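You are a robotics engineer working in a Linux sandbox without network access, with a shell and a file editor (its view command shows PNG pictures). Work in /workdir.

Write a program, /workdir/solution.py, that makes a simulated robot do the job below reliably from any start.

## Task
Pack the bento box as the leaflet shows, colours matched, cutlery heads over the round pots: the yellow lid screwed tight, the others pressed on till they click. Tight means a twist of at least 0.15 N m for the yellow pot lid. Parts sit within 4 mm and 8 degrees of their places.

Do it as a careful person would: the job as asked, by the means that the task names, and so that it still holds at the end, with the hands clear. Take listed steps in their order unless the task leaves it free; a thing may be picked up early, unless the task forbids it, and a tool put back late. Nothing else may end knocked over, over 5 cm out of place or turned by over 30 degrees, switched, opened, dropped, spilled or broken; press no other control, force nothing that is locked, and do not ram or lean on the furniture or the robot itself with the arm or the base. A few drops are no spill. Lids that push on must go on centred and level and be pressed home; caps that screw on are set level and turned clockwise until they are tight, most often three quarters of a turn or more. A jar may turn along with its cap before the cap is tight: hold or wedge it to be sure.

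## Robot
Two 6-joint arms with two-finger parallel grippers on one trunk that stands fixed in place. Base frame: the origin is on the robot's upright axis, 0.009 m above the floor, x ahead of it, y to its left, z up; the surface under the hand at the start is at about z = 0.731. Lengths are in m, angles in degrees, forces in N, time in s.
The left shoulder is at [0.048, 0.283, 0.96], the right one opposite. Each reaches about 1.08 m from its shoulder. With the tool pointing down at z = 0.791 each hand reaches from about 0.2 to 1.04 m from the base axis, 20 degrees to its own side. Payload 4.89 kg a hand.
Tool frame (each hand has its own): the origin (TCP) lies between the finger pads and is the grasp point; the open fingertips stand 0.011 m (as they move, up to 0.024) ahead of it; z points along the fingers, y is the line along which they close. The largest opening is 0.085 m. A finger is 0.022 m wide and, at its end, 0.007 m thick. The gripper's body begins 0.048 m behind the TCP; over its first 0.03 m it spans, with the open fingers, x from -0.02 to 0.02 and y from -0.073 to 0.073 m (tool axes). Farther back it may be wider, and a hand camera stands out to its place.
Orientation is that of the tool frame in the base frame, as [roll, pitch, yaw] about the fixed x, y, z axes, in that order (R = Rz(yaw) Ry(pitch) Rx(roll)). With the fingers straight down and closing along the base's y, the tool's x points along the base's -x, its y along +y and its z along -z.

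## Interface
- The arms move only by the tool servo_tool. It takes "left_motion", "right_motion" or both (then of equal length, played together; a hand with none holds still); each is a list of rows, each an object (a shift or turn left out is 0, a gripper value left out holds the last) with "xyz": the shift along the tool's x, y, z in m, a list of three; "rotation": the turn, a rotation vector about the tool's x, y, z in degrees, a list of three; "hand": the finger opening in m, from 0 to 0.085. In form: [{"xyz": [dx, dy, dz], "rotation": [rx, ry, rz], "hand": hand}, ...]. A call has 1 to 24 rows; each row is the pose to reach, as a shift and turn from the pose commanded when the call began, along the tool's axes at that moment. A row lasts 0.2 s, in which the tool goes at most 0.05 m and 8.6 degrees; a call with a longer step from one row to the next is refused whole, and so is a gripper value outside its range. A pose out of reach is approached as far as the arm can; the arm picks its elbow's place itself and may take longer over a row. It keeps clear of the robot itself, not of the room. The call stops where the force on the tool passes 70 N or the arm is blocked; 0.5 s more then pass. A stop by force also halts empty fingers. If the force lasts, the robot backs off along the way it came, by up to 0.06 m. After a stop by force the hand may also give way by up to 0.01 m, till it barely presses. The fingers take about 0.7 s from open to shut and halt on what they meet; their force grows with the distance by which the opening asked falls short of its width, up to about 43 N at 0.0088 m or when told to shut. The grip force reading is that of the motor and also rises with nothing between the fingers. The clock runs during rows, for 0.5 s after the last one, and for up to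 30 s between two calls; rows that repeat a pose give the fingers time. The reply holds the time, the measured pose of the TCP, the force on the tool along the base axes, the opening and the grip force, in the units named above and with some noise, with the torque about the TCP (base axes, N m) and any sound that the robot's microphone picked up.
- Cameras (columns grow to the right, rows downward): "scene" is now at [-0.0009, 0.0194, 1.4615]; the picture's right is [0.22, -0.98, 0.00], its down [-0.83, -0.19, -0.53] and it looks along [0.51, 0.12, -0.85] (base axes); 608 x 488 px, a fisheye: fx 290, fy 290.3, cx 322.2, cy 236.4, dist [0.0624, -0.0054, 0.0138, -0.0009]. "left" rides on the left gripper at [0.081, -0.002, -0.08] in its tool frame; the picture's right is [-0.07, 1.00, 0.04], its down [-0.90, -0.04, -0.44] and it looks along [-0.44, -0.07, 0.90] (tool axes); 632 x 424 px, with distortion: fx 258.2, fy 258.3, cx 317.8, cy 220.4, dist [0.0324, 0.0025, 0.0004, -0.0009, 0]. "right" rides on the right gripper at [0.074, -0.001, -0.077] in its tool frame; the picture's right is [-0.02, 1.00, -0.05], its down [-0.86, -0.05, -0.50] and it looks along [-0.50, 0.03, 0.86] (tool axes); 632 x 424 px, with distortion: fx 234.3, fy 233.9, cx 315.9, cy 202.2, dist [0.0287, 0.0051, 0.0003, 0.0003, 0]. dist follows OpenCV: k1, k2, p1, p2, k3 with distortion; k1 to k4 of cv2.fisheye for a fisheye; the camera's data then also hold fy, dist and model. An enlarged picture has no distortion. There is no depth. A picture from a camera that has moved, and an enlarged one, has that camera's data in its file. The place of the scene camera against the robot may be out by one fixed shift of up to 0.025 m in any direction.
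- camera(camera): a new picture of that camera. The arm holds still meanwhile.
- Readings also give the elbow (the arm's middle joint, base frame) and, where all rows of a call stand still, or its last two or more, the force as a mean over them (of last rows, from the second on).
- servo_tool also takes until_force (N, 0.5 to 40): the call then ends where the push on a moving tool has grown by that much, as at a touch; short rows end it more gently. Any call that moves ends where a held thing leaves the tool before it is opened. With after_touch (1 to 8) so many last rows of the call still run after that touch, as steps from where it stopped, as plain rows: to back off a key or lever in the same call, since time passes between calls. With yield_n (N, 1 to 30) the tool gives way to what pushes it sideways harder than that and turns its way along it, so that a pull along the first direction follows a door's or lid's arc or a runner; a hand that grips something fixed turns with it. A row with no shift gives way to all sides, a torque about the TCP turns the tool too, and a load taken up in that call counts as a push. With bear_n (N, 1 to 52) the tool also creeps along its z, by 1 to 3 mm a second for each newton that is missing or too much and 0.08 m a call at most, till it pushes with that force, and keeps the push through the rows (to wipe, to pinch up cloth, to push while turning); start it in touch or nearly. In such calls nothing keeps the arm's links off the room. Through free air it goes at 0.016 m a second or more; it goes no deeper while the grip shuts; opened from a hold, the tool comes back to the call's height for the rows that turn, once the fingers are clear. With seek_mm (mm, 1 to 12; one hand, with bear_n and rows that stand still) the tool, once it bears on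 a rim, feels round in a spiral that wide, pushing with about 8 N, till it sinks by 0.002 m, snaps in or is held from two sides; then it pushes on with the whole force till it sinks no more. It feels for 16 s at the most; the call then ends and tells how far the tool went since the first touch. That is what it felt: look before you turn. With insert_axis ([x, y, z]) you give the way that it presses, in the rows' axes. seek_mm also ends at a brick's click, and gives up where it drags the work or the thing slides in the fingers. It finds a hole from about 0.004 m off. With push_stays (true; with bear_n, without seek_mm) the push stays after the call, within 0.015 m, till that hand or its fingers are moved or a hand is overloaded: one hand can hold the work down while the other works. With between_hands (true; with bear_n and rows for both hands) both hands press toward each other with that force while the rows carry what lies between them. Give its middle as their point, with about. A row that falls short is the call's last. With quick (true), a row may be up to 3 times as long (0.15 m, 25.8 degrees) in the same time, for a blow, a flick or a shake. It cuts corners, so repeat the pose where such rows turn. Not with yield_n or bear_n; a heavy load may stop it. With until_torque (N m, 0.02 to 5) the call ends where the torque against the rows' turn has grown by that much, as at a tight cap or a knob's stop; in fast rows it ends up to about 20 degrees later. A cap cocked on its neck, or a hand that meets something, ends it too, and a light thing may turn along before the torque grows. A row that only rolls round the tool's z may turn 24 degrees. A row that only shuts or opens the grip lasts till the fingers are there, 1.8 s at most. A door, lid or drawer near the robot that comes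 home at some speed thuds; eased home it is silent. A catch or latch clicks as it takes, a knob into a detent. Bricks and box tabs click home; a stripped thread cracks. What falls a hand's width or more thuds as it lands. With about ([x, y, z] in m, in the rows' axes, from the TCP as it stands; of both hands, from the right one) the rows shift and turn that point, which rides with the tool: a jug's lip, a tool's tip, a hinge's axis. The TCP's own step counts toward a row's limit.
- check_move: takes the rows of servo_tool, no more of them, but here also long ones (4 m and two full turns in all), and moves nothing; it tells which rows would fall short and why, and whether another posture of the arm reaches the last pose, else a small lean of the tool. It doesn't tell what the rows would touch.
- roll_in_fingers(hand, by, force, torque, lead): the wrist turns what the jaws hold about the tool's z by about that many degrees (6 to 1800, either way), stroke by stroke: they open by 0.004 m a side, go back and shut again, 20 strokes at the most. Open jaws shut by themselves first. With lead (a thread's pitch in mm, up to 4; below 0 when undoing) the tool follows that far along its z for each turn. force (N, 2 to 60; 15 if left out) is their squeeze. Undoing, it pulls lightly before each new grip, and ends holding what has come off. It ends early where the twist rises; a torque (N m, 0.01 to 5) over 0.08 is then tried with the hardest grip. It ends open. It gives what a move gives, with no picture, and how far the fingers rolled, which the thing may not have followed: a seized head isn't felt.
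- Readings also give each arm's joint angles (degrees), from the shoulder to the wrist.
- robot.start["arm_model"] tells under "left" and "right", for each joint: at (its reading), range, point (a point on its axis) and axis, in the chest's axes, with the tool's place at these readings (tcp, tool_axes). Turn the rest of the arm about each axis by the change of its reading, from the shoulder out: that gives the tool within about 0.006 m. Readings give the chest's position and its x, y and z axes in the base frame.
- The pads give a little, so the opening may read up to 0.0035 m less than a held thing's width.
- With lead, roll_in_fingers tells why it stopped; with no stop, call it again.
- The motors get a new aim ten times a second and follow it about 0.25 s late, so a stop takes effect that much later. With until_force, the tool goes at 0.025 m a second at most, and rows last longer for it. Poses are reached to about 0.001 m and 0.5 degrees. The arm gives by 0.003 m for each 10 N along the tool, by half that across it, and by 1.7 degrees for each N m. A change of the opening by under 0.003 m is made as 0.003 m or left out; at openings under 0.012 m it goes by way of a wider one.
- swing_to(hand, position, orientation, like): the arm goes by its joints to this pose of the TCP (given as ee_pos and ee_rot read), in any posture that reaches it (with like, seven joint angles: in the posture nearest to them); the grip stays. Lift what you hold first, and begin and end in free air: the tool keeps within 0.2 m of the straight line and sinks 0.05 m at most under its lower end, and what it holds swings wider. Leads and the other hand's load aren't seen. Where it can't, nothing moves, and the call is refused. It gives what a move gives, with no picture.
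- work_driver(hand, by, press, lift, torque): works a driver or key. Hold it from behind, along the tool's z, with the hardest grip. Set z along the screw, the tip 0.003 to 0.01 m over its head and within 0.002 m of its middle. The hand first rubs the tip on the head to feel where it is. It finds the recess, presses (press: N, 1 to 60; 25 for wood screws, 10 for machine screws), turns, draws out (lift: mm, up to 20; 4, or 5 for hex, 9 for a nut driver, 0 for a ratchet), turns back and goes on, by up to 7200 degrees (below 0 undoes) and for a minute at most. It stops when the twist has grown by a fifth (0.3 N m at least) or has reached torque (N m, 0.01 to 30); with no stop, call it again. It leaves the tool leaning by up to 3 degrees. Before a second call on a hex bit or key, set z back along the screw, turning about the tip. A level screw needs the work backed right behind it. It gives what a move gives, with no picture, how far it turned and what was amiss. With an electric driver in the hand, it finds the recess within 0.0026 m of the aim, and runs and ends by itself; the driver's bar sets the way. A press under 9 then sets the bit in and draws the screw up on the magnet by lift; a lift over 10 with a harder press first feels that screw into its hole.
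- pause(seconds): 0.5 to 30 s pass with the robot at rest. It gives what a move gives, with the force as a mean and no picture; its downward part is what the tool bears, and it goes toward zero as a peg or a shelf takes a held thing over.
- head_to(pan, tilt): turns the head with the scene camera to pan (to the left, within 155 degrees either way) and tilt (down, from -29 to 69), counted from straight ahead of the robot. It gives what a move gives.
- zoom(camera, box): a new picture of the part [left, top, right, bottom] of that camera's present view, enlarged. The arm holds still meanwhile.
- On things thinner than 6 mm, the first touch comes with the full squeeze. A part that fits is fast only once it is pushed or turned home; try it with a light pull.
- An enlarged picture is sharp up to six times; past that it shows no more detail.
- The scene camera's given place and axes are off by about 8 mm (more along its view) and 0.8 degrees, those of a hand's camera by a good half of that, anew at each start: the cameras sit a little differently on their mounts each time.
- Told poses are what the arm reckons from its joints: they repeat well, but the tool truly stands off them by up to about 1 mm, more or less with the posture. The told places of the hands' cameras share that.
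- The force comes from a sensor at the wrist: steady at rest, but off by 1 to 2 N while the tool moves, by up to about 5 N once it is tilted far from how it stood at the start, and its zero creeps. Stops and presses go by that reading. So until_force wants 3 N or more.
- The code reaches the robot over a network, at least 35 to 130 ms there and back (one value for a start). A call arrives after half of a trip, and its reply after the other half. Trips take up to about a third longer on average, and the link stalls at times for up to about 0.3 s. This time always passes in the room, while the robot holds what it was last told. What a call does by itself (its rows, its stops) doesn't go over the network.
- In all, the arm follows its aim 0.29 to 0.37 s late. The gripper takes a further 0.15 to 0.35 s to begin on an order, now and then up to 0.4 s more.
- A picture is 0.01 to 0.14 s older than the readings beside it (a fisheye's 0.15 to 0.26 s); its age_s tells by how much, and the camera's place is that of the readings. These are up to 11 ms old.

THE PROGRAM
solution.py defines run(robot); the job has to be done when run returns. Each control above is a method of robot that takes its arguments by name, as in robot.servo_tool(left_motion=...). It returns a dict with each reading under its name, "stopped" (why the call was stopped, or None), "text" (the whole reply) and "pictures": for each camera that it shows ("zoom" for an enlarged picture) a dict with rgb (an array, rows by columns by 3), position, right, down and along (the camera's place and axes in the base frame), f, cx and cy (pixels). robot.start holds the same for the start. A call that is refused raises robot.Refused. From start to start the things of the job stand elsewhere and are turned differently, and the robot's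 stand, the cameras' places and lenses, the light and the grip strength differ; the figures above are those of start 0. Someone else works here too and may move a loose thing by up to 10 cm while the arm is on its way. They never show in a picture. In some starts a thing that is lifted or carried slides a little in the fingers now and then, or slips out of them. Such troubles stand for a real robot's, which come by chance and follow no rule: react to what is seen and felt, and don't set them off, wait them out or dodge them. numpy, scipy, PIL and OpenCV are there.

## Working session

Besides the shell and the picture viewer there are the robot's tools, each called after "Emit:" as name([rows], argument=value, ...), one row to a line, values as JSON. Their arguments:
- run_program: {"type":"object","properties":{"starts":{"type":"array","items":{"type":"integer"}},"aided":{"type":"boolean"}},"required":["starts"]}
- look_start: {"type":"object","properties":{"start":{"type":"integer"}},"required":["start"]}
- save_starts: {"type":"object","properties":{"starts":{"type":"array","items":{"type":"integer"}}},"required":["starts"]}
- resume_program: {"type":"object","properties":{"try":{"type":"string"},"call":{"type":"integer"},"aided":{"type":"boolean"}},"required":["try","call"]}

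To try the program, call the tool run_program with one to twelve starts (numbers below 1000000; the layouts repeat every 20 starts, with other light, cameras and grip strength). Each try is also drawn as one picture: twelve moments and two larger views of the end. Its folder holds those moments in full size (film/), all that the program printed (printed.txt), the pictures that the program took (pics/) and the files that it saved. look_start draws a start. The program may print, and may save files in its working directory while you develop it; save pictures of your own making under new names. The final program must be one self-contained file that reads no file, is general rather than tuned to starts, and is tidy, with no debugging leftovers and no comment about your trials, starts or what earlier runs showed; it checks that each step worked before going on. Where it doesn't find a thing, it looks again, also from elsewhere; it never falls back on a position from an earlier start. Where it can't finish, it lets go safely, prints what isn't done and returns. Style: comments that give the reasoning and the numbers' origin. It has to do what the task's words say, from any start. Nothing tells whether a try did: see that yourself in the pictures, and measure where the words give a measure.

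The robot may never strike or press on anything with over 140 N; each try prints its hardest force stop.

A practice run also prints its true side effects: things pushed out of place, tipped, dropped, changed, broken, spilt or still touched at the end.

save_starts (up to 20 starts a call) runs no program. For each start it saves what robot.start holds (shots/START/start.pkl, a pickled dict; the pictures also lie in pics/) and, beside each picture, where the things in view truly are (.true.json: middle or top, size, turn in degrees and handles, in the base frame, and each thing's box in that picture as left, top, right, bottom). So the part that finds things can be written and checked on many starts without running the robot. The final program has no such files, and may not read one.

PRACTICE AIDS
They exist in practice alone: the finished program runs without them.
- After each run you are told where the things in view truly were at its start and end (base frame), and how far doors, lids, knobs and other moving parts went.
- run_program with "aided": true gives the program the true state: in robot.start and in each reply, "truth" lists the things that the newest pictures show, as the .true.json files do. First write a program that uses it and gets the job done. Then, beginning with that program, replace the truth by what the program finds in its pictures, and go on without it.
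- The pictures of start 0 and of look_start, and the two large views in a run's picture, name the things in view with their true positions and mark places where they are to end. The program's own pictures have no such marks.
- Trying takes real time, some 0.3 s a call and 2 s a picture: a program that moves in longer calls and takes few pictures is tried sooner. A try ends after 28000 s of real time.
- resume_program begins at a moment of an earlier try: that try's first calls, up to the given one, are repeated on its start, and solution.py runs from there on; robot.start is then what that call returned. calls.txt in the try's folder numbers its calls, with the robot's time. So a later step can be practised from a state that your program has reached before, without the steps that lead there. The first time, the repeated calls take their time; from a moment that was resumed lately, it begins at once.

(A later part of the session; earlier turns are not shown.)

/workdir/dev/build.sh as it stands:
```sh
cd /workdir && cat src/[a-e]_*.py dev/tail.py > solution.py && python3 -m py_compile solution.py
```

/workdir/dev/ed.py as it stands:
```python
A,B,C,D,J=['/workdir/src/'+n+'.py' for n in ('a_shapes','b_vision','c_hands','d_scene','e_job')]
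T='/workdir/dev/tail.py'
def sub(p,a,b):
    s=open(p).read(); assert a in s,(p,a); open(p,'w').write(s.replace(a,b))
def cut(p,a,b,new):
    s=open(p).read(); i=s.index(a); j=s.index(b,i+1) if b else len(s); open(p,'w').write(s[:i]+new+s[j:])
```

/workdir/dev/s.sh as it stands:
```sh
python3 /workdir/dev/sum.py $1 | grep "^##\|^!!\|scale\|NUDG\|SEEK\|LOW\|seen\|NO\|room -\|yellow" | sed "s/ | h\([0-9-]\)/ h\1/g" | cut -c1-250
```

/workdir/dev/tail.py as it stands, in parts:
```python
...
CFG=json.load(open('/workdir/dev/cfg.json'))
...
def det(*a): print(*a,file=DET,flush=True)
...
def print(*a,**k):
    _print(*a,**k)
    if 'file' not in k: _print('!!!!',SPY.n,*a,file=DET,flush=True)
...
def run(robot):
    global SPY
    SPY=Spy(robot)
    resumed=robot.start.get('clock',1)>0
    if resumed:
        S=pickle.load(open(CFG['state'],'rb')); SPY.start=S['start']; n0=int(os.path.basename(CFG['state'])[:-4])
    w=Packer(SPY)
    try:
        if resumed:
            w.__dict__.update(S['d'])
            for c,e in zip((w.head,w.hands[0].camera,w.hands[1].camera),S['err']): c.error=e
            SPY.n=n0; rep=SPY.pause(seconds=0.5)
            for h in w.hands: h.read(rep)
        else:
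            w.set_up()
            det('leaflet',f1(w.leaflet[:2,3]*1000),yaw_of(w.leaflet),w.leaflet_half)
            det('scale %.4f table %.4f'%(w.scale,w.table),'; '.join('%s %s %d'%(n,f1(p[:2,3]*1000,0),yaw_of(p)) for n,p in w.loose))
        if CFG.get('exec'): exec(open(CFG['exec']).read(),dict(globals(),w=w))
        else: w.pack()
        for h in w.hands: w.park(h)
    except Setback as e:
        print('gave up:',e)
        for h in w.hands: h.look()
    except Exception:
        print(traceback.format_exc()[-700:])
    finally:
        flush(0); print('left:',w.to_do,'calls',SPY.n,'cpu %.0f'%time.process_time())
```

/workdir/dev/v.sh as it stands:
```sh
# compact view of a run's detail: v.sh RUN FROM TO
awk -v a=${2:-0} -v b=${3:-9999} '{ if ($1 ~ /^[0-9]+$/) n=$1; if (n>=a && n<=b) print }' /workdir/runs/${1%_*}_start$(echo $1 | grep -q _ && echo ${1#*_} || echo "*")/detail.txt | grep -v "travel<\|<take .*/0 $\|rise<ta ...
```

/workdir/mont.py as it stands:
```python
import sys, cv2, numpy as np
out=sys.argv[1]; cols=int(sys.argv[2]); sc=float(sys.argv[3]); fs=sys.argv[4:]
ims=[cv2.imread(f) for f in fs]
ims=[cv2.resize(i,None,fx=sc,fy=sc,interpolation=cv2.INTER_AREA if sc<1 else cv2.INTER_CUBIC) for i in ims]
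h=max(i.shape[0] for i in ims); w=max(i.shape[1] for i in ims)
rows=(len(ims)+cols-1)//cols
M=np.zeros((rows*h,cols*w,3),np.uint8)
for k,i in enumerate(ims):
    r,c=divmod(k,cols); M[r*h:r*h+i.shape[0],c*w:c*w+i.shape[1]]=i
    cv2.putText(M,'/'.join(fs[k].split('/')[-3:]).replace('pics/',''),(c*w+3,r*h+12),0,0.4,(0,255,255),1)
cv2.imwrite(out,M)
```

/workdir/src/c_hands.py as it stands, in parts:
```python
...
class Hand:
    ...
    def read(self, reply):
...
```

Emit:
run_program(starts=[29,20,24,25,27,28], aided=true)

```text
start 29: the program ran to its end; ended at 147 s after 63 calls; force stops 0; side effects: bento lettuce lid is still touched; picture: runs/024_start29/film.png
truly, at the start (base frame, m): bento box middle [0.649, -0.123, 0.771], turned -98.0 degrees; ice pack middle [0.48, 0.03, 0.758], turned -161.0 degrees; divider middle [0.463, -0.553, 0.763], turned -74.0 degrees; divider middle [0.431, -0.562, 0.763], turned -74.0 degrees; lettuce tub middle [0.784, -0.225, 0.755], turned -91.0 degrees; mince tub middle [0.699, -0.356, 0.755], turned -72.0 degrees; salsa pot middle [0.442, -0.354, 0.755], turned -75.0 degrees; dressing pot middle [0.705, -0.429, 0.755], turned 114.0 degrees; travel fork middle [0.459, -0.161, 0.742], turned -115.0 degrees; travel spoon middle [0.478, 0.338, 0.742], turned -81.0 degrees; cutlery rest middle [0.53, 0.232, 0.744], turned -116.0 degrees; green tub lid middle [0.519, -0.319, 0.743], turned 10.0 degrees; brown tub lid middle [0.541, -0.406, 0.743], turned -79.0 degrees; red pot lid middle [0.863, -0.432, 0.743], turned -157.0 degrees; yellow pot lid middle [0.593, -0.595, 0.743], turned -141.0 degrees; bento lid middle [0.736, 0.219, 0.754], turned -123.0 degrees
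truly, at the end (base frame, m): bento box middle [0.649, -0.123, 0.771], turned -98.0 degrees; ice pack middle [0.48, 0.03, 0.758], turned -161.0 degrees; divider middle [0.463, -0.553, 0.763], turned -74.0 degrees; divider middle [0.431, -0.562, 0.763], turned -74.0 degrees; lettuce tub middle [0.784, -0.225, 0.755], turned -91.0 degrees; mince tub middle [0.699, -0.356, 0.755], turned -72.0 degrees; salsa pot middle [0.442, -0.354, 0.755], turned -75.0 degrees; travel fork middle [0.459, -0.161, 0.742], turned -115.0 degrees; travel spoon middle [0.478, 0.338, 0.742], turned -81.0 degrees; cutlery rest middle [0.53, 0.232, 0.744], turned -116.0 degrees; green tub lid middle [0.519, -0.318, 0.819], turned 10.0 degrees; brown tub lid middle [0.541, -0.406, 0.743], turned -79.0 degrees; red pot lid middle [0.863, -0.432, 0.743], turned -157.0 degrees; yellow pot lid middle [0.593, -0.595, 0.743], turned -141.0 degrees; bento lid middle [0.736, 0.219, 0.754], turned -123.0 degrees; divider rack middle [0.447, -0.558, 0.746], turned 106.0 degrees
             ~~~~^^^^^^^^^^^^^^^^^^^^^^^^^^^^^^^^^^^^^^^^^^^^^^
  File "<string>", line 7, in <module>
  File "solution.py", line 1304, in sight
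    pictures = [self.find_box(hand, self.over(self.goal_for(hand, name, held), held),
                                              ~~~~~~~~~~~~~^^^^^^^^^^^^^^^^^^
  File "solution.py", line 1261, in goal_for
    goals = [self.box @ self.place_of(name) @ pose_of(yaw=turn) @ inverse(held) for turn in turns]
                        ~~~~~~~~~~~~~^^^^^^
  File "solution.py", line 1084, in place_of
    return place if part.on == 'box' else self.packed[part.on] @ place
                                          ~~~~~~~~~~~^^^^^^^^^
KeyError: 'lettuce tub'

left: [['green lid']] calls 63 cpu 24

start 20: the program ran to its end; ended at 155 s after 63 calls; force stops 0; side effects: bento lettuce lid is still touched; picture: runs/024_start20/film.png
truly, at the start (base frame, m): bento box middle [0.504, 0.025, 0.769], turned -91.0 degrees; ice pack middle [0.371, -0.044, 0.754], turned 178.0 degrees; divider middle [0.541, -0.193, 0.76], turned 81.0 degrees; divider middle [0.578, -0.199, 0.76], turned 81.0 degrees; lettuce tub middle [0.671, -0.272, 0.751], turned 143.0 degrees; mince tub middle [0.34, -0.192, 0.751], turned -157.0 degrees; salsa pot middle [0.396, -0.312, 0.751], turned -88.0 degrees; dressing pot middle [0.668, -0.004, 0.751], turned 33.0 degrees; travel fork middle [0.345, 0.497, 0.736], turned -89.0 degrees; travel spoon middle [0.428, 0.261, 0.736], turned -77.0 degrees; cutlery rest middle [0.558, 0.434, 0.739], turned -11.0 degrees; green tub lid middle [0.474, -0.16, 0.737], turned -109.0 degrees; brown tub lid middle [0.717, -0.443, 0.737], turned 179.0 degrees; red pot lid middle [0.502, -0.358, 0.737], turned -173.0 degrees; yellow pot lid middle [0.54, -0.463, 0.737], turned -97.0 degrees; bento lid middle [0.598, 0.269, 0.75], turned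 3.0 degrees
truly, at the end (base frame, m): bento box middle [0.504, 0.025, 0.769], turned -91.0 degrees; ice pack middle [0.371, -0.044, 0.754], turned 178.0 degrees; divider middle [0.541, -0.193, 0.76], turned 81.0 degrees; divider middle [0.578, -0.199, 0.76], turned 81.0 degrees; lettuce tub middle [0.671, -0.272, 0.751], turned 143.0 degrees; mince tub middle [0.34, -0.192, 0.751], turned -157.0 degrees; salsa pot middle [0.396, -0.312, 0.751], turned -88.0 degrees; dressing pot middle [0.668, -0.004, 0.751], turned 33.0 degrees; travel fork middle [0.345, 0.497, 0.736], turned -89.0 degrees; travel spoon middle [0.428, 0.261, 0.736], turned -77.0 degrees; cutlery rest middle [0.558, 0.434, 0.739], turned -11.0 degrees; green tub lid middle [0.473, -0.16, 0.822], turned -109.0 degrees; brown tub lid middle [0.717, -0.443, 0.737], turned 179.0 degrees; red pot lid middle [0.502, -0.358, 0.737], turned -173.0 degrees; yellow pot lid middle [0.54, -0.463, 0.737], turned -97.0 degrees; bento lid middle [0.598, 0.269, 0.75], turned 3.0 degrees
             ~~~~^^^^^^^^^^^^^^^^^^^^^^^^^^^^^^^^^^^^^^^^^^^^^^
  File "<string>", line 7, in <module>
  File "solution.py", line 1304, in sight
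    pictures = [self.find_box(hand, self.over(self.goal_for(hand, name, held), held),
                                              ~~~~~~~~~~~~~^^^^^^^^^^^^^^^^^^
  File "solution.py", line 1261, in goal_for
    goals = [self.box @ self.place_of(name) @ pose_of(yaw=turn) @ inverse(held) for turn in turns]
                        ~~~~~~~~~~~~~^^^^^^
  File "solution.py", line 1084, in place_of
    return place if part.on == 'box' else self.packed[part.on] @ place
                                          ~~~~~~~~~~~^^^^^^^^^
KeyError: 'lettuce tub'

left: [['green lid']] calls 63 cpu 26

start 24: the program ran to its end; ended at 150 s after 63 calls; force stops 0; side effects: bento lettuce lid is still touched; picture: runs/024_start24/film.png
truly, at the start (base frame, m): bento box middle [0.589, 0.079, 0.783], turned 105.0 degrees; ice pack middle [0.451, 0.013, 0.768], turned 21.0 degrees; divider middle [0.74, -0.12, 0.774], turned 88.0 degrees; divider middle [0.777, -0.121, 0.774], turned 88.0 degrees; lettuce tub middle [0.615, -0.111, 0.765], turned 60.0 degrees; mince tub middle [0.542, -0.211, 0.765], turned -15.0 degrees; salsa pot middle [0.768, 0.03, 0.765], turned 77.0 degrees; dressing pot middle [0.556, -0.428, 0.765], turned 49.0 degrees; travel fork middle [0.386, 0.455, 0.751], turned -84.0 degrees; travel spoon middle [0.399, 0.23, 0.751], turned 101.0 degrees; cutlery rest middle [0.529, 0.363, 0.753], turned -99.0 degrees; green tub lid middle [0.746, -0.262, 0.752], turned -85.0 degrees; brown tub lid middle [0.646, -0.238, 0.752], turned 178.0 degrees; red pot lid middle [0.527, -0.342, 0.752], turned 41.0 degrees; yellow pot lid middle [0.467, -0.116, 0.752], turned 91.0 degrees; bento lid middle [0.717, 0.413, 0.764], turned -1.0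 degrees
truly, at the end (base frame, m): bento box middle [0.589, 0.079, 0.783], turned 105.0 degrees; ice pack middle [0.451, 0.013, 0.768], turned 21.0 degrees; divider middle [0.74, -0.12, 0.774], turned 88.0 degrees; divider middle [0.777, -0.121, 0.774], turned 88.0 degrees; lettuce tub middle [0.615, -0.111, 0.765], turned 60.0 degrees; mince tub middle [0.542, -0.211, 0.765], turned -15.0 degrees; salsa pot middle [0.768, 0.03, 0.765], turned 77.0 degrees; dressing pot middle [0.556, -0.428, 0.765], turned 49.0 degrees; travel fork middle [0.386, 0.455, 0.751], turned -84.0 degrees; travel spoon middle [0.399, 0.23, 0.751], turned 101.0 degrees; cutlery rest middle [0.529, 0.363, 0.753], turned -99.0 degrees; green tub lid middle [0.746, -0.262, 0.835], turned -85.0 degrees; brown tub lid middle [0.646, -0.238, 0.752], turned 178.0 degrees; red pot lid middle [0.527, -0.342, 0.752], turned 41.0 degrees; yellow pot lid middle [0.467, -0.116, 0.752], turned 91.0 degrees; bento lid middle [0.717, 0.413, 0.764], turned -1.0 degrees
             ~~~~^^^^^^^^^^^^^^^^^^^^^^^^^^^^^^^^^^^^^^^^^^^^^^
  File "<string>", line 7, in <module>
  File "solution.py", line 1304, in sight
    pictures = [self.find_box(hand, self.over(self.goal_for(hand, name, held), held),
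                                              ~~~~~~~~~~~~~^^^^^^^^^^^^^^^^^^
  File "solution.py", line 1261, in goal_for
    goals = [self.box @ self.place_of(name) @ pose_of(yaw=turn) @ inverse(held) for turn in turns]
                        ~~~~~~~~~~~~~^^^^^^
  File "solution.py", line 1084, in place_of
    return place if part.on == 'box' else self.packed[part.on] @ place
                                          ~~~~~~~~~~~^^^^^^^^^
KeyError: 'lettuce tub'

left: [['green lid']] calls 63 cpu 28

start 25: the program ran to its end; ended at 154 s after 61 calls; force stops 0; side effects: the hand isn't clear of bento lettuce lid; picture: runs/024_start25/film.png
truly, at the start (base frame, m): bento box middle [0.493, 0.083, 0.777], turned -100.0 degrees; ice pack middle [0.317, 0.048, 0.762], turned 4.0 degrees; divider middle [0.673, 0.099, 0.768], turned -111.0 degrees; divider middle [0.638, 0.112, 0.768], turned -111.0 degrees; lettuce tub middle [0.434, -0.171, 0.759], turned -175.0 degrees; mince tub middle [0.627, -0.139, 0.759], turned -131.0 degrees; salsa pot middle [0.377, -0.251, 0.759], turned 175.0 degrees; dressing pot middle [0.572, -0.288, 0.759], turned -53.0 degrees; travel fork middle [0.351, 0.226, 0.744], turned 86.0 degrees; travel spoon middle [0.433, 0.355, 0.744], turned 83.0 degrees; cutlery rest middle [0.534, 0.378, 0.747], turned -101.0 degrees; green tub lid middle [0.47, -0.298, 0.745], turned -32.0 degrees; brown tub lid middle [0.378, -0.398, 0.745], turned 33.0 degrees; red pot lid middle [0.713, -0.354, 0.745], turned -32.0 degrees; yellow pot lid middle [0.624, -0.469, 0.745], turned -151.0 degrees; bento lid middle [0.731, 0.38, 0.758], turned 79.0 degrees
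truly, at the end (base frame, m): bento box middle [0.493, 0.083, 0.777], turned -100.0 degrees; ice pack middle [0.317, 0.048, 0.762], turned 4.0 degrees; divider middle [0.673, 0.099, 0.768], turned -111.0 degrees; divider middle [0.638, 0.112, 0.768], turned -111.0 degrees; lettuce tub middle [0.434, -0.171, 0.759], turned -175.0 degrees; mince tub middle [0.627, -0.139, 0.759], turned -131.0 degrees; salsa pot middle [0.377, -0.251, 0.759], turned 175.0 degrees; dressing pot middle [0.572, -0.288, 0.759], turned -53.0 degrees; travel fork middle [0.351, 0.226, 0.744], turned 86.0 degrees; travel spoon middle [0.433, 0.355, 0.744], turned 83.0 degrees; cutlery rest middle [0.534, 0.378, 0.747], turned -101.0 degrees; green tub lid middle [0.51, -0.356, 0.745], turned -32.0 degrees; brown tub lid middle [0.378, -0.398, 0.745], turned 33.0 degrees; red pot lid middle [0.713, -0.354, 0.745], turned -32.0 degrees; bento lid middle [0.731, 0.38, 0.758], turned 79.0 degrees; leaflet middle [0.821, -0.035, 0.876], turned -96.0 degrees
gave up: the green lid is no longer where it was seen
left: [['green lid']] calls 61 cpu 36

start 27: the program ran to its end; ended at 147 s after 63 calls; force stops 0; side effects: bento lettuce lid is still touched; picture: runs/024_start27/film.png
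truly, at the start (base frame, m): bento box middle [0.543, 0.033, 0.785], turned 168.0 degrees; ice pack middle [0.355, 0.044, 0.77], turned 168.0 degrees; divider middle [0.352, -0.171, 0.776], turned -39.0 degrees; divider middle [0.329, -0.199, 0.776], turned -39.0 degrees; lettuce tub middle [0.55, -0.16, 0.767], turned 96.0 degrees; mince tub middle [0.717, -0.189, 0.767], turned -68.0 degrees; salsa pot middle [0.339, -0.429, 0.767], turned 164.0 degrees; dressing pot middle [0.43, -0.31, 0.767], turned -25.0 degrees; travel fork middle [0.343, 0.447, 0.753], turned -92.0 degrees; travel spoon middle [0.345, 0.263, 0.753], turned -104.0 degrees; cutlery rest middle [0.44, 0.3, 0.755], turned -91.0 degrees; green tub lid middle [0.53, -0.308, 0.754], turned 78.0 degrees; brown tub lid middle [0.454, -0.16, 0.754], turned -10.0 degrees; red pot lid middle [0.629, -0.287, 0.754], turned -143.0 degrees; yellow pot lid middle [0.619, -0.413, 0.754], turned 4.0 degrees; bento lid middle [0.588, 0.308, 0.766], turned -98.0 degrees
truly, at the end (base frame, m): bento box middle [0.543, 0.033, 0.785], turned 168.0 degrees; ice pack middle [0.355, 0.044, 0.77], turned 168.0 degrees; divider middle [0.352, -0.171, 0.776], turned -39.0 degrees; divider middle [0.329, -0.199, 0.776], turned -39.0 degrees; lettuce tub middle [0.55, -0.16, 0.767], turned 96.0 degrees; mince tub middle [0.717, -0.189, 0.767], turned -68.0 degrees; salsa pot middle [0.339, -0.429, 0.767], turned 164.0 degrees; dressing pot middle [0.43, -0.31, 0.767], turned -25.0 degrees; travel fork middle [0.343, 0.447, 0.753], turned -92.0 degrees; travel spoon middle [0.345, 0.263, 0.753], turned -104.0 degrees; cutlery rest middle [0.44, 0.3, 0.755], turned -91.0 degrees; green tub lid middle [0.53, -0.308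, 0.838], turned 78.0 degrees; brown tub lid middle [0.454, -0.16, 0.754], turned -10.0 degrees; red pot lid middle [0.629, -0.287, 0.754], turned -143.0 degrees; yellow pot lid middle [0.619, -0.413, 0.754], turned 4.0 degrees; bento lid middle [0.588, 0.308, 0.766], turned -98.0 degrees
             ~~~~^^^^^^^^^^^^^^^^^^^^^^^^^^^^^^^^^^^^^^^^^^^^^^
  File "<string>", line 7, in <module>
  File "solution.py", line 1304, in sight
    pictures = [self.find_box(hand, self.over(self.goal_for(hand, name, held), held),
                                              ~~~~~~~~~~~~~^^^^^^^^^^^^^^^^^^
  File "solution.py", line 1261, in goal_for
    goals = [self.box @ self.place_of(name) @ pose_of(yaw=turn) @ inverse(held) for turn in turns]
                        ~~~~~~~~~~~~~^^^^^^
  File "solution.py", line 1084, in place_of
    return place if part.on == 'box' else self.packed[part.on] @ place
                                          ~~~~~~~~~~~^^^^^^^^^
KeyError: 'lettuce tub'

left: [['green lid']] calls 63 cpu 24

start 28: the program ran to its end; ended at 157 s after 63 calls; force stops 0; side effects: bento lettuce lid is still touched; picture: runs/024_start28/film.png
truly, at the start (base frame, m): bento box middle [0.706, -0.012, 0.769], turned -85.0 degrees; ice pack middle [0.538, 0.021, 0.754], turned -3.0 degrees; divider middle [0.643, -0.569, 0.759], turned 92.0 degrees; divider middle [0.682, -0.567, 0.759], turned -88.0 degrees; lettuce tub middle [0.483, -0.189, 0.75], turned -19.0 degrees; mince tub middle [0.556, -0.296, 0.75], turned 81.0 degrees; salsa pot middle [0.753, -0.535, 0.75], turned -82.0 degrees; dressing pot middle [0.535, -0.117, 0.75], turned -11.0 degrees; travel fork middle [0.475, 0.049, 0.735], turned 77.0 degrees; travel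 spoon middle [0.425, 0.326, 0.735], turned 99.0 degrees; cutlery rest middle [0.499, 0.269, 0.738], turned -92.0 degrees; green tub lid middle [0.506, -0.379, 0.736], turned -17.0 degrees; brown tub lid middle [0.503, -0.532, 0.736], turned -93.0 degrees; red pot lid middle [0.712, -0.399, 0.736], turned -109.0 degrees; yellow pot lid middle [0.721, -0.284, 0.736], turned 34.0 degrees; bento lid middle [0.68, 0.31, 0.749], turned -94.0 degrees
truly, at the end (base frame, m): bento box middle [0.706, -0.012, 0.769], turned -85.0 degrees; ice pack middle [0.538, 0.021, 0.754], turned -3.0 degrees; divider middle [0.643, -0.569, 0.759], turned 92.0 degrees; divider middle [0.682, -0.567, 0.759], turned -88.0 degrees; lettuce tub middle [0.483, -0.189, 0.75], turned -19.0 degrees; mince tub middle [0.556, -0.296, 0.75], turned 81.0 degrees; salsa pot middle [0.753, -0.535, 0.75], turned -82.0 degrees; dressing pot middle [0.535, -0.117, 0.75], turned -11.0 degrees; travel fork middle [0.475, 0.049, 0.735], turned 77.0 degrees; travel spoon middle [0.425, 0.326, 0.735], turned 99.0 degrees; cutlery rest middle [0.499, 0.269, 0.738], turned -92.0 degrees; green tub lid middle [0.506, -0.379, 0.823], turned -17.0 degrees; brown tub lid middle [0.503, -0.532, 0.736], turned -93.0 degrees; red pot lid middle [0.712, -0.399, 0.736], turned -109.0 degrees; yellow pot lid middle [0.721, -0.284, 0.736], turned 34.0 degrees; bento lid middle [0.68, 0.31, 0.749], turned -94.0 degrees
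             ~~~~^^^^^^^^^^^^^^^^^^^^^^^^^^^^^^^^^^^^^^^^^^^^^^
  File "<string>", line 7, in <module>
  File "solution.py", line 1304, in sight
    pictures = [self.find_box(hand, self.over(self.goal_for(hand, name, held), held),
                                              ~~~~~~~~~~~~~^^^^^^^^^^^^^^^^^^
  File "solution.py", line 1261, in goal_for
    goals = [self.box @ self.place_of(name) @ pose_of(yaw=turn) @ inverse(held) for turn in turns]
                        ~~~~~~~~~~~~~^^^^^^
  File "solution.py", line 1084, in place_of
    return place if part.on == 'box' else self.packed[part.on] @ place
                                          ~~~~~~~~~~~^^^^^^^^^
KeyError: 'lettuce tub'

left: [['green lid']] calls 63 cpu 29
```

```bash
cd /workdir; sh dev/s.sh 024
```

```text
## 024_start20
scale 1.0450 table 0.7313  15
!!!! 63 ~~~~^^^^^^^^^^^^^^^^^^^^^^^^^^^^^^^^^^^^^^^^^^^^^^
!!!! 63 left: [['green lid']] calls 63 cpu 26
## 024_start24
scale 1.0124 table 0.7458  15
!!!! 63 ~~~~^^^^^^^^^^^^^^^^^^^^^^^^^^^^^^^^^^^^^^^^^^^^^^
!!!! 63 left: [['green lid']] calls 63 cpu 28
## 024_start25
scale 1.0534 table 0.7386  15
   56 green lid room 34.3 | LOW 59 fit take green lid 0.00
!!!! 59 gave up: the green lid is no longer where it was seen
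!!!! 61 left: [['green lid']] calls 61 cpu 36
## 024_start27
scale 1.0168 table 0.7477  15
!!!! 63 ~~~~^^^^^^^^^^^^^^^^^^^^^^^^^^^^^^^^^^^^^^^^^^^^^^
!!!! 63 left: [['green lid']] calls 63 cpu 24
## 024_start28
scale 1.0704 table 0.7295  15
!!!! 63 ~~~~^^^^^^^^^^^^^^^^^^^^^^^^^^^^^^^^^^^^^^^^^^^^^^
!!!! 63 left: [['green lid']] calls 63 cpu 29
## 024_start29
scale 0.9232 table 0.7377  15
!!!! 63 ~~~~^^^^^^^^^^^^^^^^^^^^^^^^^^^^^^^^^^^^^^^^^^^^^^
!!!! 63 left: [['green lid']] calls 63 cpu 24
```

```bash
cd /workdir && python3 - <<'E'
exec(open('dev/ed.py').read())
sub(T,"if CFG.get('exec'):","if resumed and CFG.get('exec'):")
sub(T,"print(traceback.format_exc()[-700:])","det(traceback.format_exc()); print(traceback.format_exc()[-120:])")
E
echo '{}' > dev/cfg.json; sh dev/build.sh; for s in 20 24 25 27 28 29; do grep "feel<touch_floor" runs/024_start$s/detail.txt | grep stopped | sed 's/.* \([lr]\) feel.* p \[\S* \S* \([^]]*\)\].*/\1 \2/' | tr '\n' ';'; grep ^leaflet runs/024_start$s/detail.txt | cut -c1-60; done
```

```text
l 759.3;l 759.3;r 759.8;r 759.8;leaflet [2000.0 0.0] -0.0 0.0
l 773.9;l 774.0;r 774.4;r 774.2;leaflet [859.0 49.4] 4.0 0.22862205820036705
l 767.6;l 767.7;r 767.1;r 767.4;leaflet [2000.0 0.0] -0.0 0.0
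l 776.3;l 776.1;r 776.1;r 776.1;leaflet [730.9 76.4] 3.0000000000000004 0.22943289994066252
l 758.5;l 758.5;r 758.1;r 758.1;leaflet [884.4 -24.6] -6.000000000000001 0.20879211309056536
l 765.6;l 765.6;r 765.7;r 765.9;leaflet [858.6 -166.9] -10.0 0.21319610507062037
```

Emit:
run_program(starts=[29,20,24,25,27,28], aided=true)

```text
start 29: the program ran to its end; ended at 970 s after 539 calls; force stops 0; side effects: none; picture: runs/025_start29/film.png
truly, at the start (base frame, m): bento box middle [0.649, -0.123, 0.771], turned -98.0 degrees; ice pack middle [0.48, 0.03, 0.758], turned -161.0 degrees; divider middle [0.463, -0.553, 0.763], turned -74.0 degrees; divider middle [0.431, -0.562, 0.763], turned -74.0 degrees; lettuce tub middle [0.784, -0.225, 0.755], turned -91.0 degrees; mince tub middle [0.699, -0.356, 0.755], turned -72.0 degrees; salsa pot middle [0.442, -0.354, 0.755], turned -75.0 degrees; dressing pot middle [0.705, -0.429, 0.755], turned 114.0 degrees; travel fork middle [0.459, -0.161, 0.742], turned -115.0 degrees; travel spoon middle [0.478, 0.338, 0.742], turned -81.0 degrees; cutlery rest middle [0.53, 0.232, 0.744], turned -116.0 degrees; green tub lid middle [0.519, -0.319, 0.743], turned 10.0 degrees; brown tub lid middle [0.541, -0.406, 0.743], turned -79.0 degrees; red pot lid middle [0.863, -0.432, 0.743], turned -157.0 degrees; yellow pot lid middle [0.593, -0.595, 0.743], turned -141.0 degrees; bento lid middle [0.736, 0.219, 0.754], turned -123.0 degrees
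truly, at the end (base frame, m): bento box middle [0.652, -0.121, 0.771], turned -98.0 degrees; ice pack middle [0.653, -0.12, 0.762], turned -98.0 degrees; lettuce tub middle [0.699, -0.072, 0.759], turned -98.0 degrees; travel fork middle [0.666, -0.121, 0.794], turned -98.0 degrees; travel spoon middle [0.64, -0.118, 0.794], turned -98.0 degrees; cutlery rest middle [0.652, -0.12, 0.789], turned -98.0 degrees; bento lid middle [0.652, -0.121, 0.814], turned -98.0 degrees; divider rack middle [0.447, -0.558, 0.746], turned 106.0 degrees
the brown lid is no longer where it was seen; trying again
left: [] calls 539 cpu 33

start 20: the program ran to its end; ended at 940 s after 523 calls; force stops 0; side effects: none; picture: runs/025_start20/film.png
truly, at the start (base frame, m): bento box middle [0.504, 0.025, 0.769], turned -91.0 degrees; ice pack middle [0.371, -0.044, 0.754], turned 178.0 degrees; divider middle [0.541, -0.193, 0.76], turned 81.0 degrees; divider middle [0.578, -0.199, 0.76], turned 81.0 degrees; lettuce tub middle [0.671, -0.272, 0.751], turned 143.0 degrees; mince tub middle [0.34, -0.192, 0.751], turned -157.0 degrees; salsa pot middle [0.396, -0.312, 0.751], turned -88.0 degrees; dressing pot middle [0.668, -0.004, 0.751], turned 33.0 degrees; travel fork middle [0.345, 0.497, 0.736], turned -89.0 degrees; travel spoon middle [0.428, 0.261, 0.736], turned -77.0 degrees; cutlery rest middle [0.558, 0.434, 0.739], turned -11.0 degrees; green tub lid middle [0.474, -0.16, 0.737], turned -109.0 degrees; brown tub lid middle [0.717, -0.443, 0.737], turned 179.0 degrees; red pot lid middle [0.502, -0.358, 0.737], turned -173.0 degrees; yellow pot lid middle [0.54, -0.463, 0.737], turned -97.0 degrees; bento lid middle [0.598, 0.269,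 0.75], turned 3.0 degrees
truly, at the end (base frame, m): bento box middle [0.506, 0.028, 0.769], turned -91.0 degrees; ice pack middle [0.504, 0.028, 0.758], turned 89.0 degrees; divider middle [0.506, 0.089, 0.758], turned 89.0 degrees; divider middle [0.505, -0.032, 0.758], turned 90.0 degrees; lettuce tub middle [0.551, 0.089, 0.755], turned -91.0 degrees; mince tub middle [0.461, 0.09, 0.755], turned -91.0 degrees; salsa pot middle [0.55, -0.034, 0.755], turned -83.0 degrees; dressing pot middle [0.46, -0.033, 0.755], turned 19.0 degrees; travel spoon middle [0.49, 0.027, 0.795], turned -91.0 degrees; cutlery rest middle [0.505, 0.027, 0.789], turned -91.0 degrees; green tub lid middle [0.551, 0.089, 0.773], turned -90.0 degrees; brown tub lid middle [0.461, 0.09, 0.773], turned -91.0 degrees; red pot lid middle [0.55, -0.034, 0.773], turned -173.0 degrees; yellow pot lid middle [0.46, -0.033, 0.773], turned 112.0 degrees; bento lid middle [0.505, 0.028, 0.817], turned 89.0 degrees; divider rack middle [0.56, -0.196, 0.741], turned -99.0 degrees
left: [] calls 523 cpu 33

start 24: the program ran to its end; ended at 961 s after 543 calls; force stops 0; side effects: none; picture: runs/025_start24/film.png
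truly, at the start (base frame, m): bento box middle [0.589, 0.079, 0.783], turned 105.0 degrees; ice pack middle [0.451, 0.013, 0.768], turned 21.0 degrees; divider middle [0.74, -0.12, 0.774], turned 88.0 degrees; divider middle [0.777, -0.121, 0.774], turned 88.0 degrees; lettuce tub middle [0.615, -0.111, 0.765], turned 60.0 degrees; mince tub middle [0.542, -0.211, 0.765], turned -15.0 degrees; salsa pot middle [0.768, 0.03, 0.765], turned 77.0 degrees; dressing pot middle [0.556, -0.428, 0.765], turned 49.0 degrees; travel fork middle [0.386, 0.455, 0.751], turned -84.0 degrees; travel spoon middle [0.399, 0.23, 0.751], turned 101.0 degrees; cutlery rest middle [0.529, 0.363, 0.753], turned -99.0 degrees; green tub lid middle [0.746, -0.262, 0.752], turned -85.0 degrees; brown tub lid middle [0.646, -0.238, 0.752], turned 178.0 degrees; red pot lid middle [0.527, -0.342, 0.752], turned 41.0 degrees; yellow pot lid middle [0.467, -0.116, 0.752], turned 91.0 degrees; bento lid middle [0.717, 0.413, 0.764], turned -1.0 degrees
truly, at the end (base frame, m): bento box middle [0.593, 0.081, 0.783], turned 106.0 degrees; ice pack middle [0.594, 0.081, 0.773], turned 106.0 degrees; divider middle [0.609, 0.023, 0.773], turned -75.0 degrees; divider middle [0.578, 0.138, 0.773], turned -74.0 degrees; lettuce tub middle [0.567, 0.011, 0.77], turned -74.0 degrees; salsa pot middle [0.535, 0.126, 0.77], turned 91.0 degrees; cutlery rest middle [0.593, 0.08, 0.802], turned 106.0 degrees; green tub lid middle [0.567, 0.011, 0.786], turned -74.0 degrees; brown tub lid middle [0.651, 0.035, 0.786], turned 105.0 degrees; bento lid middle [0.593, 0.081, 0.83], turned -74.0 degrees
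the salsa pot slipped in the fingers; trying again
left: [] calls 543 cpu 35

start 25: the program ran to its end; ended at 1188 s after 583 calls; force stops 0; side effects: none; picture: runs/025_start25/film.png
truly, at the start (base frame, m): bento box middle [0.493, 0.083, 0.777], turned -100.0 degrees; ice pack middle [0.317, 0.048, 0.762], turned 4.0 degrees; divider middle [0.673, 0.099, 0.768], turned -111.0 degrees; divider middle [0.638, 0.112, 0.768], turned -111.0 degrees; lettuce tub middle [0.434, -0.171, 0.759], turned -175.0 degrees; mince tub middle [0.627, -0.139, 0.759], turned -131.0 degrees; salsa pot middle [0.377, -0.251, 0.759], turned 175.0 degrees; dressing pot middle [0.572, -0.288, 0.759], turned -53.0 degrees; travel fork middle [0.351, 0.226, 0.744], turned 86.0 degrees; travel spoon middle [0.433, 0.355, 0.744], turned 83.0 degrees; cutlery rest middle [0.534, 0.378, 0.747], turned -101.0 degrees; green tub lid middle [0.47, -0.298, 0.745], turned -32.0 degrees; brown tub lid middle [0.378, -0.398, 0.745], turned 33.0 degrees; red pot lid middle [0.713, -0.354, 0.745], turned -32.0 degrees; yellow pot lid middle [0.624, -0.469, 0.745], turned -151.0 degrees; bento lid middle [0.731, 0.38, 0.758], turned 79.0 degrees
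truly, at the end (base frame, m): bento box middle [0.507, 0.138, 0.777], turned -88.0 degrees; ice pack middle [0.506, 0.137, 0.767], turned 92.0 degrees; divider middle [0.508, 0.076, 0.767], turned -88.0 degrees; divider middle [0.541, 0.202, 0.752], turned -45.0 degrees; lettuce tub middle [0.435, -0.168, 0.759], turned -175.0 degrees; mince tub middle [0.627, -0.139, 0.759], turned -131.0 degrees; salsa pot middle [0.554, 0.077, 0.764], turned 177.0 degrees; dressing pot middle [0.463, 0.074, 0.764], turned -51.0 degrees; travel fork middle [0.351, 0.226, 0.744], turned 86.0 degrees; travel spoon middle [0.433, 0.355, 0.744], turned 83.0 degrees; cutlery rest middle [0.534, 0.378, 0.747], turned -101.0 degrees; green tub lid middle [0.47, -0.298, 0.745], turned -32.0 degrees; brown tub lid middle [0.378, -0.398, 0.745], turned 33.0 degrees; yellow pot lid middle [0.624, -0.469, 0.745], turned -151.0 degrees; bento lid middle [0.731, 0.38, 0.758], turned 79.0 degrees; divider rack middle [0.655, 0.106, 0.749], turned 69.0 degrees
the lettuce tub does not go in; trying again
the lettuce tub does not go in; trying again
the lettuce tub does not go in; trying again
gave up: the lettuce tub does not go in
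left: [['lettuce tub', 'mince tub'], ['green lid', 'brown lid', 'red lid', 'yellow lid'], ['cutlery rest'], ['spoon', 'fork'], ['box lid']] calls 583 cpu 40

start 27: the program ran to its end; ended at 936 s after 528 calls; force stops 0; side effects: none; picture: runs/025_start27/film.png
truly, at the start (base frame, m): bento box middle [0.543, 0.033, 0.785], turned 168.0 degrees; ice pack middle [0.355, 0.044, 0.77], turned 168.0 degrees; divider middle [0.352, -0.171, 0.776], turned -39.0 degrees; divider middle [0.329, -0.199, 0.776], turned -39.0 degrees; lettuce tub middle [0.55, -0.16, 0.767], turned 96.0 degrees; mince tub middle [0.717, -0.189, 0.767], turned -68.0 degrees; salsa pot middle [0.339, -0.429, 0.767], turned 164.0 degrees; dressing pot middle [0.43, -0.31, 0.767], turned -25.0 degrees; travel fork middle [0.343, 0.447, 0.753], turned -92.0 degrees; travel spoon middle [0.345, 0.263, 0.753], turned -104.0 degrees; cutlery rest middle [0.44, 0.3, 0.755], turned -91.0 degrees; green tub lid middle [0.53, -0.308, 0.754], turned 78.0 degrees; brown tub lid middle [0.454, -0.16, 0.754], turned -10.0 degrees; red pot lid middle [0.629, -0.287, 0.754], turned -143.0 degrees; yellow pot lid middle [0.619, -0.413, 0.754], turned 4.0 degrees; bento lid middle [0.588, 0.308, 0.766], turned -98.0 degrees
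truly, at the end (base frame, m): bento box middle [0.548, 0.031, 0.785], turned 167.0 degrees; ice pack middle [0.548, 0.032, 0.775], turned 168.0 degrees; divider middle [0.491, 0.045, 0.775], turned -12.0 degrees; lettuce tub middle [0.597, -0.025, 0.771], turned 167.0 degrees; mince tub middle [0.616, 0.061, 0.771], turned -13.0 degrees; cutlery rest middle [0.549, 0.031, 0.804], turned 167.0 degrees; green tub lid middle [0.597, -0.025, 0.788], turned -12.0 degrees; brown tub lid middle [0.616, 0.061, 0.788], turned -13.0 degrees; red pot lid middle [0.481, 0.001, 0.788], turned -65.0 degrees; yellow pot lid middle [0.5, 0.087, 0.788], turned -41.0 degrees; bento lid middle [0.548, 0.031, 0.832], turned 167.0 degrees; divider rack middle [0.34, -0.185, 0.757], turned 141.0 degrees
left: [] calls 528 cpu 31

start 28: the program ran to its end; ended at 1074 s after 576 calls; force stops 0; side effects: none; picture: runs/025_start28/film.png
truly, at the start (base frame, m): bento box middle [0.706, -0.012, 0.769], turned -85.0 degrees; ice pack middle [0.538, 0.021, 0.754], turned -3.0 degrees; divider middle [0.643, -0.569, 0.759], turned 92.0 degrees; divider middle [0.682, -0.567, 0.759], turned -88.0 degrees; lettuce tub middle [0.483, -0.189, 0.75], turned -19.0 degrees; mince tub middle [0.556, -0.296, 0.75], turned 81.0 degrees; salsa pot middle [0.753, -0.535, 0.75], turned -82.0 degrees; dressing pot middle [0.535, -0.117, 0.75], turned -11.0 degrees; travel fork middle [0.475, 0.049, 0.735], turned 77.0 degrees; travel spoon middle [0.425, 0.326, 0.735], turned 99.0 degrees; cutlery rest middle [0.499, 0.269, 0.738], turned -92.0 degrees; green tub lid middle [0.506, -0.379, 0.736], turned -17.0 degrees; brown tub lid middle [0.503, -0.532, 0.736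], turned -93.0 degrees; red pot lid middle [0.712, -0.399, 0.736], turned -109.0 degrees; yellow pot lid middle [0.721, -0.284, 0.736], turned 34.0 degrees; bento lid middle [0.68, 0.31, 0.749], turned -94.0 degrees
truly, at the end (base frame, m): bento box middle [0.714, -0.008, 0.769], turned -85.0 degrees; ice pack middle [0.715, -0.008, 0.758], turned -85.0 degrees; lettuce tub middle [0.755, 0.059, 0.755], turned -85.0 degrees; mince tub middle [0.663, 0.051, 0.755], turned -85.0 degrees; dressing pot middle [0.674, -0.075, 0.755], turned -12.0 degrees; travel fork middle [0.731, -0.009, 0.795], turned -85.0 degrees; travel spoon middle [0.701, -0.011, 0.795], turned -85.0 degrees; cutlery rest middle [0.715, -0.01, 0.789], turned -85.0 degrees; red pot lid middle [0.766, -0.067, 0.773], turned -104.0 degrees; yellow pot lid middle [0.674, -0.075, 0.773], turned 180.0 degrees; bento lid middle [0.714, -0.008, 0.818], turned 95.0 degrees; divider rack middle [0.662, -0.568, 0.74], turned -88.0 degrees
left: [] calls 576 cpu 35
```

```bash
cd /workdir; sh dev/s.sh 025
```

```text
## 025_start20
scale 1.0470 table 0.7311  15
   110 divider room 29.7 | held 0.90/0.90 | NUDGES 2 [0.1 -0.6 -0.7] | insp 0.89 0.7 0.1
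   240 yellow lid room 31.4 | held 1.00/1.00 | [0.3 -0.7 -4.2] h4.0 h3.0 h1.6 h0.2 h0.4 | T0.24ok | insp 1.00 0.6 0.8
!!!! 523 left: [] calls 523 cpu 33
## 025_start24
scale 1.0130 table 0.7458  15
!!!! 179 the salsa pot slipped in the fingers; trying again
   296 yellow lid room 37.4 | held 0.97/0.97 | [-0.4 0.1 -5.3] h4.8 h3.8 h2.6 h1.4 h0.2 | T0.24ok | insp 1.00 -1.6 -0.3
   485 fork room 152.1 | held 0.91/0.91 | NUDGES 1 [-0.3 1.2 -1.3] | insp 0.95 0.3 0.9
   516 box lid room 105.3 | held 0.16/0.67 seen [0.3 -0.2 5.7] tilt 0.5 true [0.1 0.3 5.9] 0 | [0.1 -0.1 -1.4] h2.9 | snap['15'] | insp 0.92 -0.0 0.2
!!!! 543 left: [] calls 543 cpu 35
## 025_start25
scale 1.0537 table 0.7388  15
   110 divider room 5.9 | held 0.84/0.94 seen [-10.6 -0.0 2.5] tilt 10.2 true [-0.2 0.3 0.6] 0 | NUDGES 4 False off [5.0 0.5 -33.7] | held 0.87/0.93 seen [-2.7 0.3 7.9] tilt 0.5 true [10.5 0.6 -2.4] 11 | SEEK | [3.6 3.7 -12.1] | LOW 147 fit find_box 
   213 lettuce tub room 48.1 | held 0.97/0.97 | NUDGES 4 False off [-0.7 -0.1 -45.8] | LOW 237 fit find_box box 0.00 | held 0.94/0.94 seen [0.3 0.2 -0.0] tilt 0.1 true [-0.1 0.2 -1.6] 0 | SEEK | NUDGES 10 False off [-2.2 0.1 -9.3] | held 0.95/0.95 se
!!!! 305 the lettuce tub does not go in; trying again
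   311 lettuce tub room 75.2 | held 0.92/0.94 | NUDGES 4 False off [-1.2 -0.0 -10.1] | held 0.95/0.95 | SEEK | NUDGES 10 False off [-2.9 -0.0 -9.1] | held 0.94/0.94 seen [-0.2 -0.1 -0.3] tilt 0.4 true [0.4 0.1 -1.6] 0 | SEEK | NUDGES 10 False off [-2
!!!! 397 the lettuce tub does not go in; trying again
   403 lettuce tub room 75.2 | held 0.90/0.90 | NUDGES 4 False off [-1.6 0.1 -9.8] | held 0.92/0.92 | SEEK | NUDGES 10 False off [-2.3 -0.1 -8.6] | held 0.91/0.91 seen [-0.1 -0.0 -0.5] tilt 0.2 true [0.4 -0.0 -3.0] 0 | SEEK | NUDGES 10 False off [-2.
!!!! 489 the lettuce tub does not go in; trying again
   495 lettuce tub room 75.2 | held 0.95/0.95 | NUDGES 4 False off [-2.0 -0.1 -9.9] | held 0.92/0.92 | SEEK | NUDGES 10 False off [-2.8 0.1 -9.0] | held 0.95/0.95 seen [-0.3 0.1 -0.3] tilt 0.2 true [-0.4 0.5 -2.3] 0 | SEEK | NUDGES 10 False off [-2.8
!!!! 581 gave up: the lettuce tub does not go in
!!!! 583 left: [['lettuce tub', 'mince tub'], ['green lid', 'brown lid', 'red lid', 'yello
## 025_start27
scale 1.0168 table 0.7475  15
   115 divider room 28.8 | held 0.77/0.91 seen [0.9 -0.3 6.5] tilt 1.0 true [-0.1 -0.6 6.0] 0 | NUDGES 3 [1.3 0.6 -0.5] | insp 1.00 1.4 -1.2
   283 yellow lid room 56.4 | held 1.00/1.00 | [-0.1 -0.4 -4.3] h4.0 h2.5 h1.6 h0.4 | T0.24ok | insp 1.00 -0.7 0.1
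   437 spoon room 72.8 | held 0.98/0.98 | NUDGES 1 [0.1 1.4 -1.5] | insp 0.94 0.2 -1.4
   466 fork room 114.9 | held 0.91/0.92 | NUDGES 3 [1.2 0.1 -1.4] | insp 0.93 0.6 -0.4
!!!! 528 left: [] calls 528 cpu 31
## 025_start28
scale 1.0698 table 0.7294  15
   84 divider room 21.4 | held 1.00/1.00 | NUDGES 4 False off [-1.6 0.5 -44.8] | held 1.00/1.00 | SEEK | [0.0 0.9 -0.3] | insp 1.00 0.1 0.0
   290 yellow lid room 70.4 | held 1.00/1.00 | [0.2 -0.0 -5.4] h5.0 h3.6 h2.6 h1.2 h0.5 | T0.24ok | insp 1.00 1.3 0.2
   392 brown lid room 69.0 | held 0.91/0.91 | SEEK | [0.6 0.5 -1.4] h1.3 | snap['30'] | insp 1.00 0.4 0.0
   458 fork room 56.1 | held 0.95/0.95 | NUDGES 4 False off [-1.3 -0.6 -7.6] | held 0.94/0.94 | SEEK | [-0.3 4.7 -0.6] | insp 0.99 3.8 1.0 | insp 0.95 2.4 1.0
   510 spoon room 89.3 | held 0.98/0.98 | NUDGES 3 [1.9 -0.4 -1.6] | insp 0.79 3.4 0.3
!!!! 576 left: [] calls 576 cpu 35
## 025_start29
scale 0.9238 table 0.7376  15
   83 divider room 3.1 | held 1.00/1.00 seen [-0.3 0.5 -0.0] tilt 0.2 true [-1.9 -0.4 0.4] 0 | NUDGES 2 [0.4 -1.0 -0.9] | insp 0.92 -0.3 0.2
   115 divider room 26.1 | held 0.84/0.87 seen [-0.3 0.4 -0.0] tilt 0.2 true [-1.8 -0.3 -0.0] 0 | [0.1 -0.2 -0.8] | insp 1.00 -0.8 0.2
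   192 mince tub room 57.4 | held 1.00/1.00 seen [-0.2 0.3 -0.3] tilt 0.4 true [-1.8 -0.3 -0.7] 1 | [0.0 -0.1 -0.3] | insp 1.00 0.2 0.2
   243 yellow lid room 96.0 | held 1.00/1.00 | [-0.0 -0.2 -5.1] h4.5 h3.6 h2.4 h1.4 h0.1 | T0.24ok | insp 1.00 1.5 -0.7
   308 green lid room 9.2 | held 0.89/0.89 seen [-0.0 0.3 0.1] tilt 0.3 true [-1.6 -0.8 -0.3] 0 | SEEK | NUDGES 1 [-0.6 0.3 -1.5] h1.1 | snap['30'] | insp 0.94 -0.3 0.1
   347 brown lid room 77.0 | LOW 350 fit take brown lid 0.00
!!!! 350 the brown lid is no longer where it was seen; trying again
!!!! 539 left: [] calls 539 cpu 33
```

```bash
cd /workdir && sh dev/v.sh 025_25 116 160 | grep -v "move<" | sed 's/ at \[.*//; s/ T \[.*\] w/ w/' | cut -c1-150; cd runs/025_start25/dbg; ls 1[1-5]?.jpg | tr '\n' ' '
```

```text
 119 fit find_box box 1.00 d [-0.3 -0.1 0.4] [0.0 0.0 -0.1]
 120 fit held divider 0.84 d [0.2 -0.2 0.0] [-0.0 0.0 -0.2]
 120 fit held divider 0.84 d [0.5 -0.1 -1.0] [-0.0 0.3 -0.2]
 120 fit held divider 0.83 d [1.5 0.1 1.4] [-0.0 0.3 -0.2]
 120 fit held divider 0.84 d [5.8 -0.1 0.6] [-0.0 -4.2 -0.1]
 120 fit held divider 0.83 d [-4.0 -0.0 0.4] [-0.0 4.9 -0.2]
 120 fit held divider 0.78 d [8.5 -0.1 1.4] [-0.1 -6.3 0.1]
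 120 fit held divider 0.94 d [2.7 -0.1 -1.0] [-0.1 1.9 -0.7]
== held divider seen [-10.6 -0.0 2.5] tilt 10.2 true [-0.2 0.3 0.6] 0
122 l feel<lower<set_in 2 p [504.3 140.5 878.2] [-180.0 -10.1 -99.2] F [-0.3 0.4 0.0] w 4.0/40 
123 l feel<lower<set_in 24 p [504.1 140.2 842.9] [-179.9 -10.1 -99.2] F [-0.1 -0.2 0.2] w 4.0/40 
124 l feel<lower<set_in 24 p [504.2 140.1 838.4] [-180.0 -10.1 -99.2] F [-0.1 0.4 0.3] w 4.0/39 stopped in row 5 (
126 l feel<lower<set_in 24 p [503.2 140.0 838.1] [179.6 -10.2 -99.1] F [0.0 0.5 0.5] w 4.0/39 stopped in row 5 (
128 l feel<lower<set_in 24 p [505.5 140.3 838.1] [179.6 -10.2 -99.1] F [-0.2 0.0 0.0] w 4.0/39 stopped in row 5 (
130 l feel<lower<set_in 24 p [504.9 137.9 838.2] [179.6 -10.4 -99.2] F [0.2 -0.2 0.2] w 4.0/39 stopped in row 6 (
132 l feel<lower<set_in 24 p [504.1 141.1 837.8] [-179.9 -10.3 -98.7] F [-0.2 0.5 -0.1] w 4.0/40 stopped in row 6 (
== lower divider False off [5.0 0.5 -33.7] [0.3 0.2 -0.4]
 135 fit find_box box 1.00 d [0.0 -0.1 0.4] [0.0 0.0 -0.0]
 136 fit held divider 0.87 d [0.2 -0.1 -0.0] [-0.0 -0.0 -0.1]
 136 fit held divider 0.87 d [0.2 -0.1 -0.8] [-0.0 0.7 -0.1]
 136 fit held divider 0.87 d [1.7 0.1 1.6] [-0.0 0.5 -0.1]
 136 fit held divider 0.75 d [1.8 0.1 0.7] [0.0 -1.6 0.1]
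 136 fit held divider 0.81 d [-4.8 -0.1 0.6] [-0.1 3.0 -0.2]
 136 fit held divider 0.84 d [0.3 0.1 0.4] [0.0 -1.8 0.5]
 136 fit held divider 0.64 d [-5.0 -0.2 0.6] [-0.2 4.7 -0.4]
 136 fit held divider 0.93 d [3.3 0.3 3.6] [-0.0 0.3 -0.1]
== held divider seen [-2.7 0.3 7.9] tilt 0.5 true [10.5 0.6 -2.4] 11
138 l feel<lower<set_in 2 p [504.5 138.2 886.5] [180.0 -9.8 -98.7] F [-0.6 0.0 -0.4] w 4.0/39 
139 l feel<lower<set_in 24 p [504.4 138.7 850.6] [179.9 -9.8 -98.7] F [-0.3 0.0 0.2] w 4.0/39 
140 l feel<lower<set_in 24 p [504.4 138.5 838.5] [180.0 -9.9 -98.7] F [-0.2 0.2 0.8] w 4.0/39 stopped in row 11 
141 l bear<lower<set_in 8 {'bear_n': 8, 'seek_mm': 4} p [500.5 137.5 824.5] [-179.7 -17.4 -101.7] F [-0.4 0.2 -0.5] w 4.0/39 the left tool went since 
== lower divider True off [3.6 3.7 -12.1] [-0.2 7.6 2.7]
142 l fingers<let_go 2 p [500.5 137.5 824.6] [-179.7 -17.4 -101.6] F [-0.2 0.1 -1.1] w 14.1/0 
 147 fit find_box box 0.39 d [3.9 2.6 0.2] [0.0 0.0 0.2]
 148 search other [0.93 0.31 0.30 0.27] [489.9 67.7 739.1] 80.1
 151 fit find_box box 0.92 d [0.3 0.7 0.4] [0.0 0.0 -0.8]
 153 fit inspect divider 0.88 d [3.2 -3.9 0.0] [0.0 0.0 -4.0]
 156 fit find_box box 1.00 d [-0.1 -0.2 0.6] [0.0 0.0 -0.0]
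 158 fit inspect divider 0.78 d [2.8 -1.3 0.0] [0.0 0.0 -2.0]
==== state 158 left [['lettuce tub', 'mince tub', 'salsa pot', 'dressing pot']] cpu 34
110.jpg 113.jpg 119.jpg 120.jpg 135.jpg 136.jpg 147.jpg 148.jpg 149.jpg 151.jpg 153.jpg 156.jpg 158.jpg 
```

```bash
cd /workdir && python3 mont.py tmp/a.png 2 1.0 runs/025_start25/dbg/{120,136,153,158}.jpg
```

```text
(no output)
```

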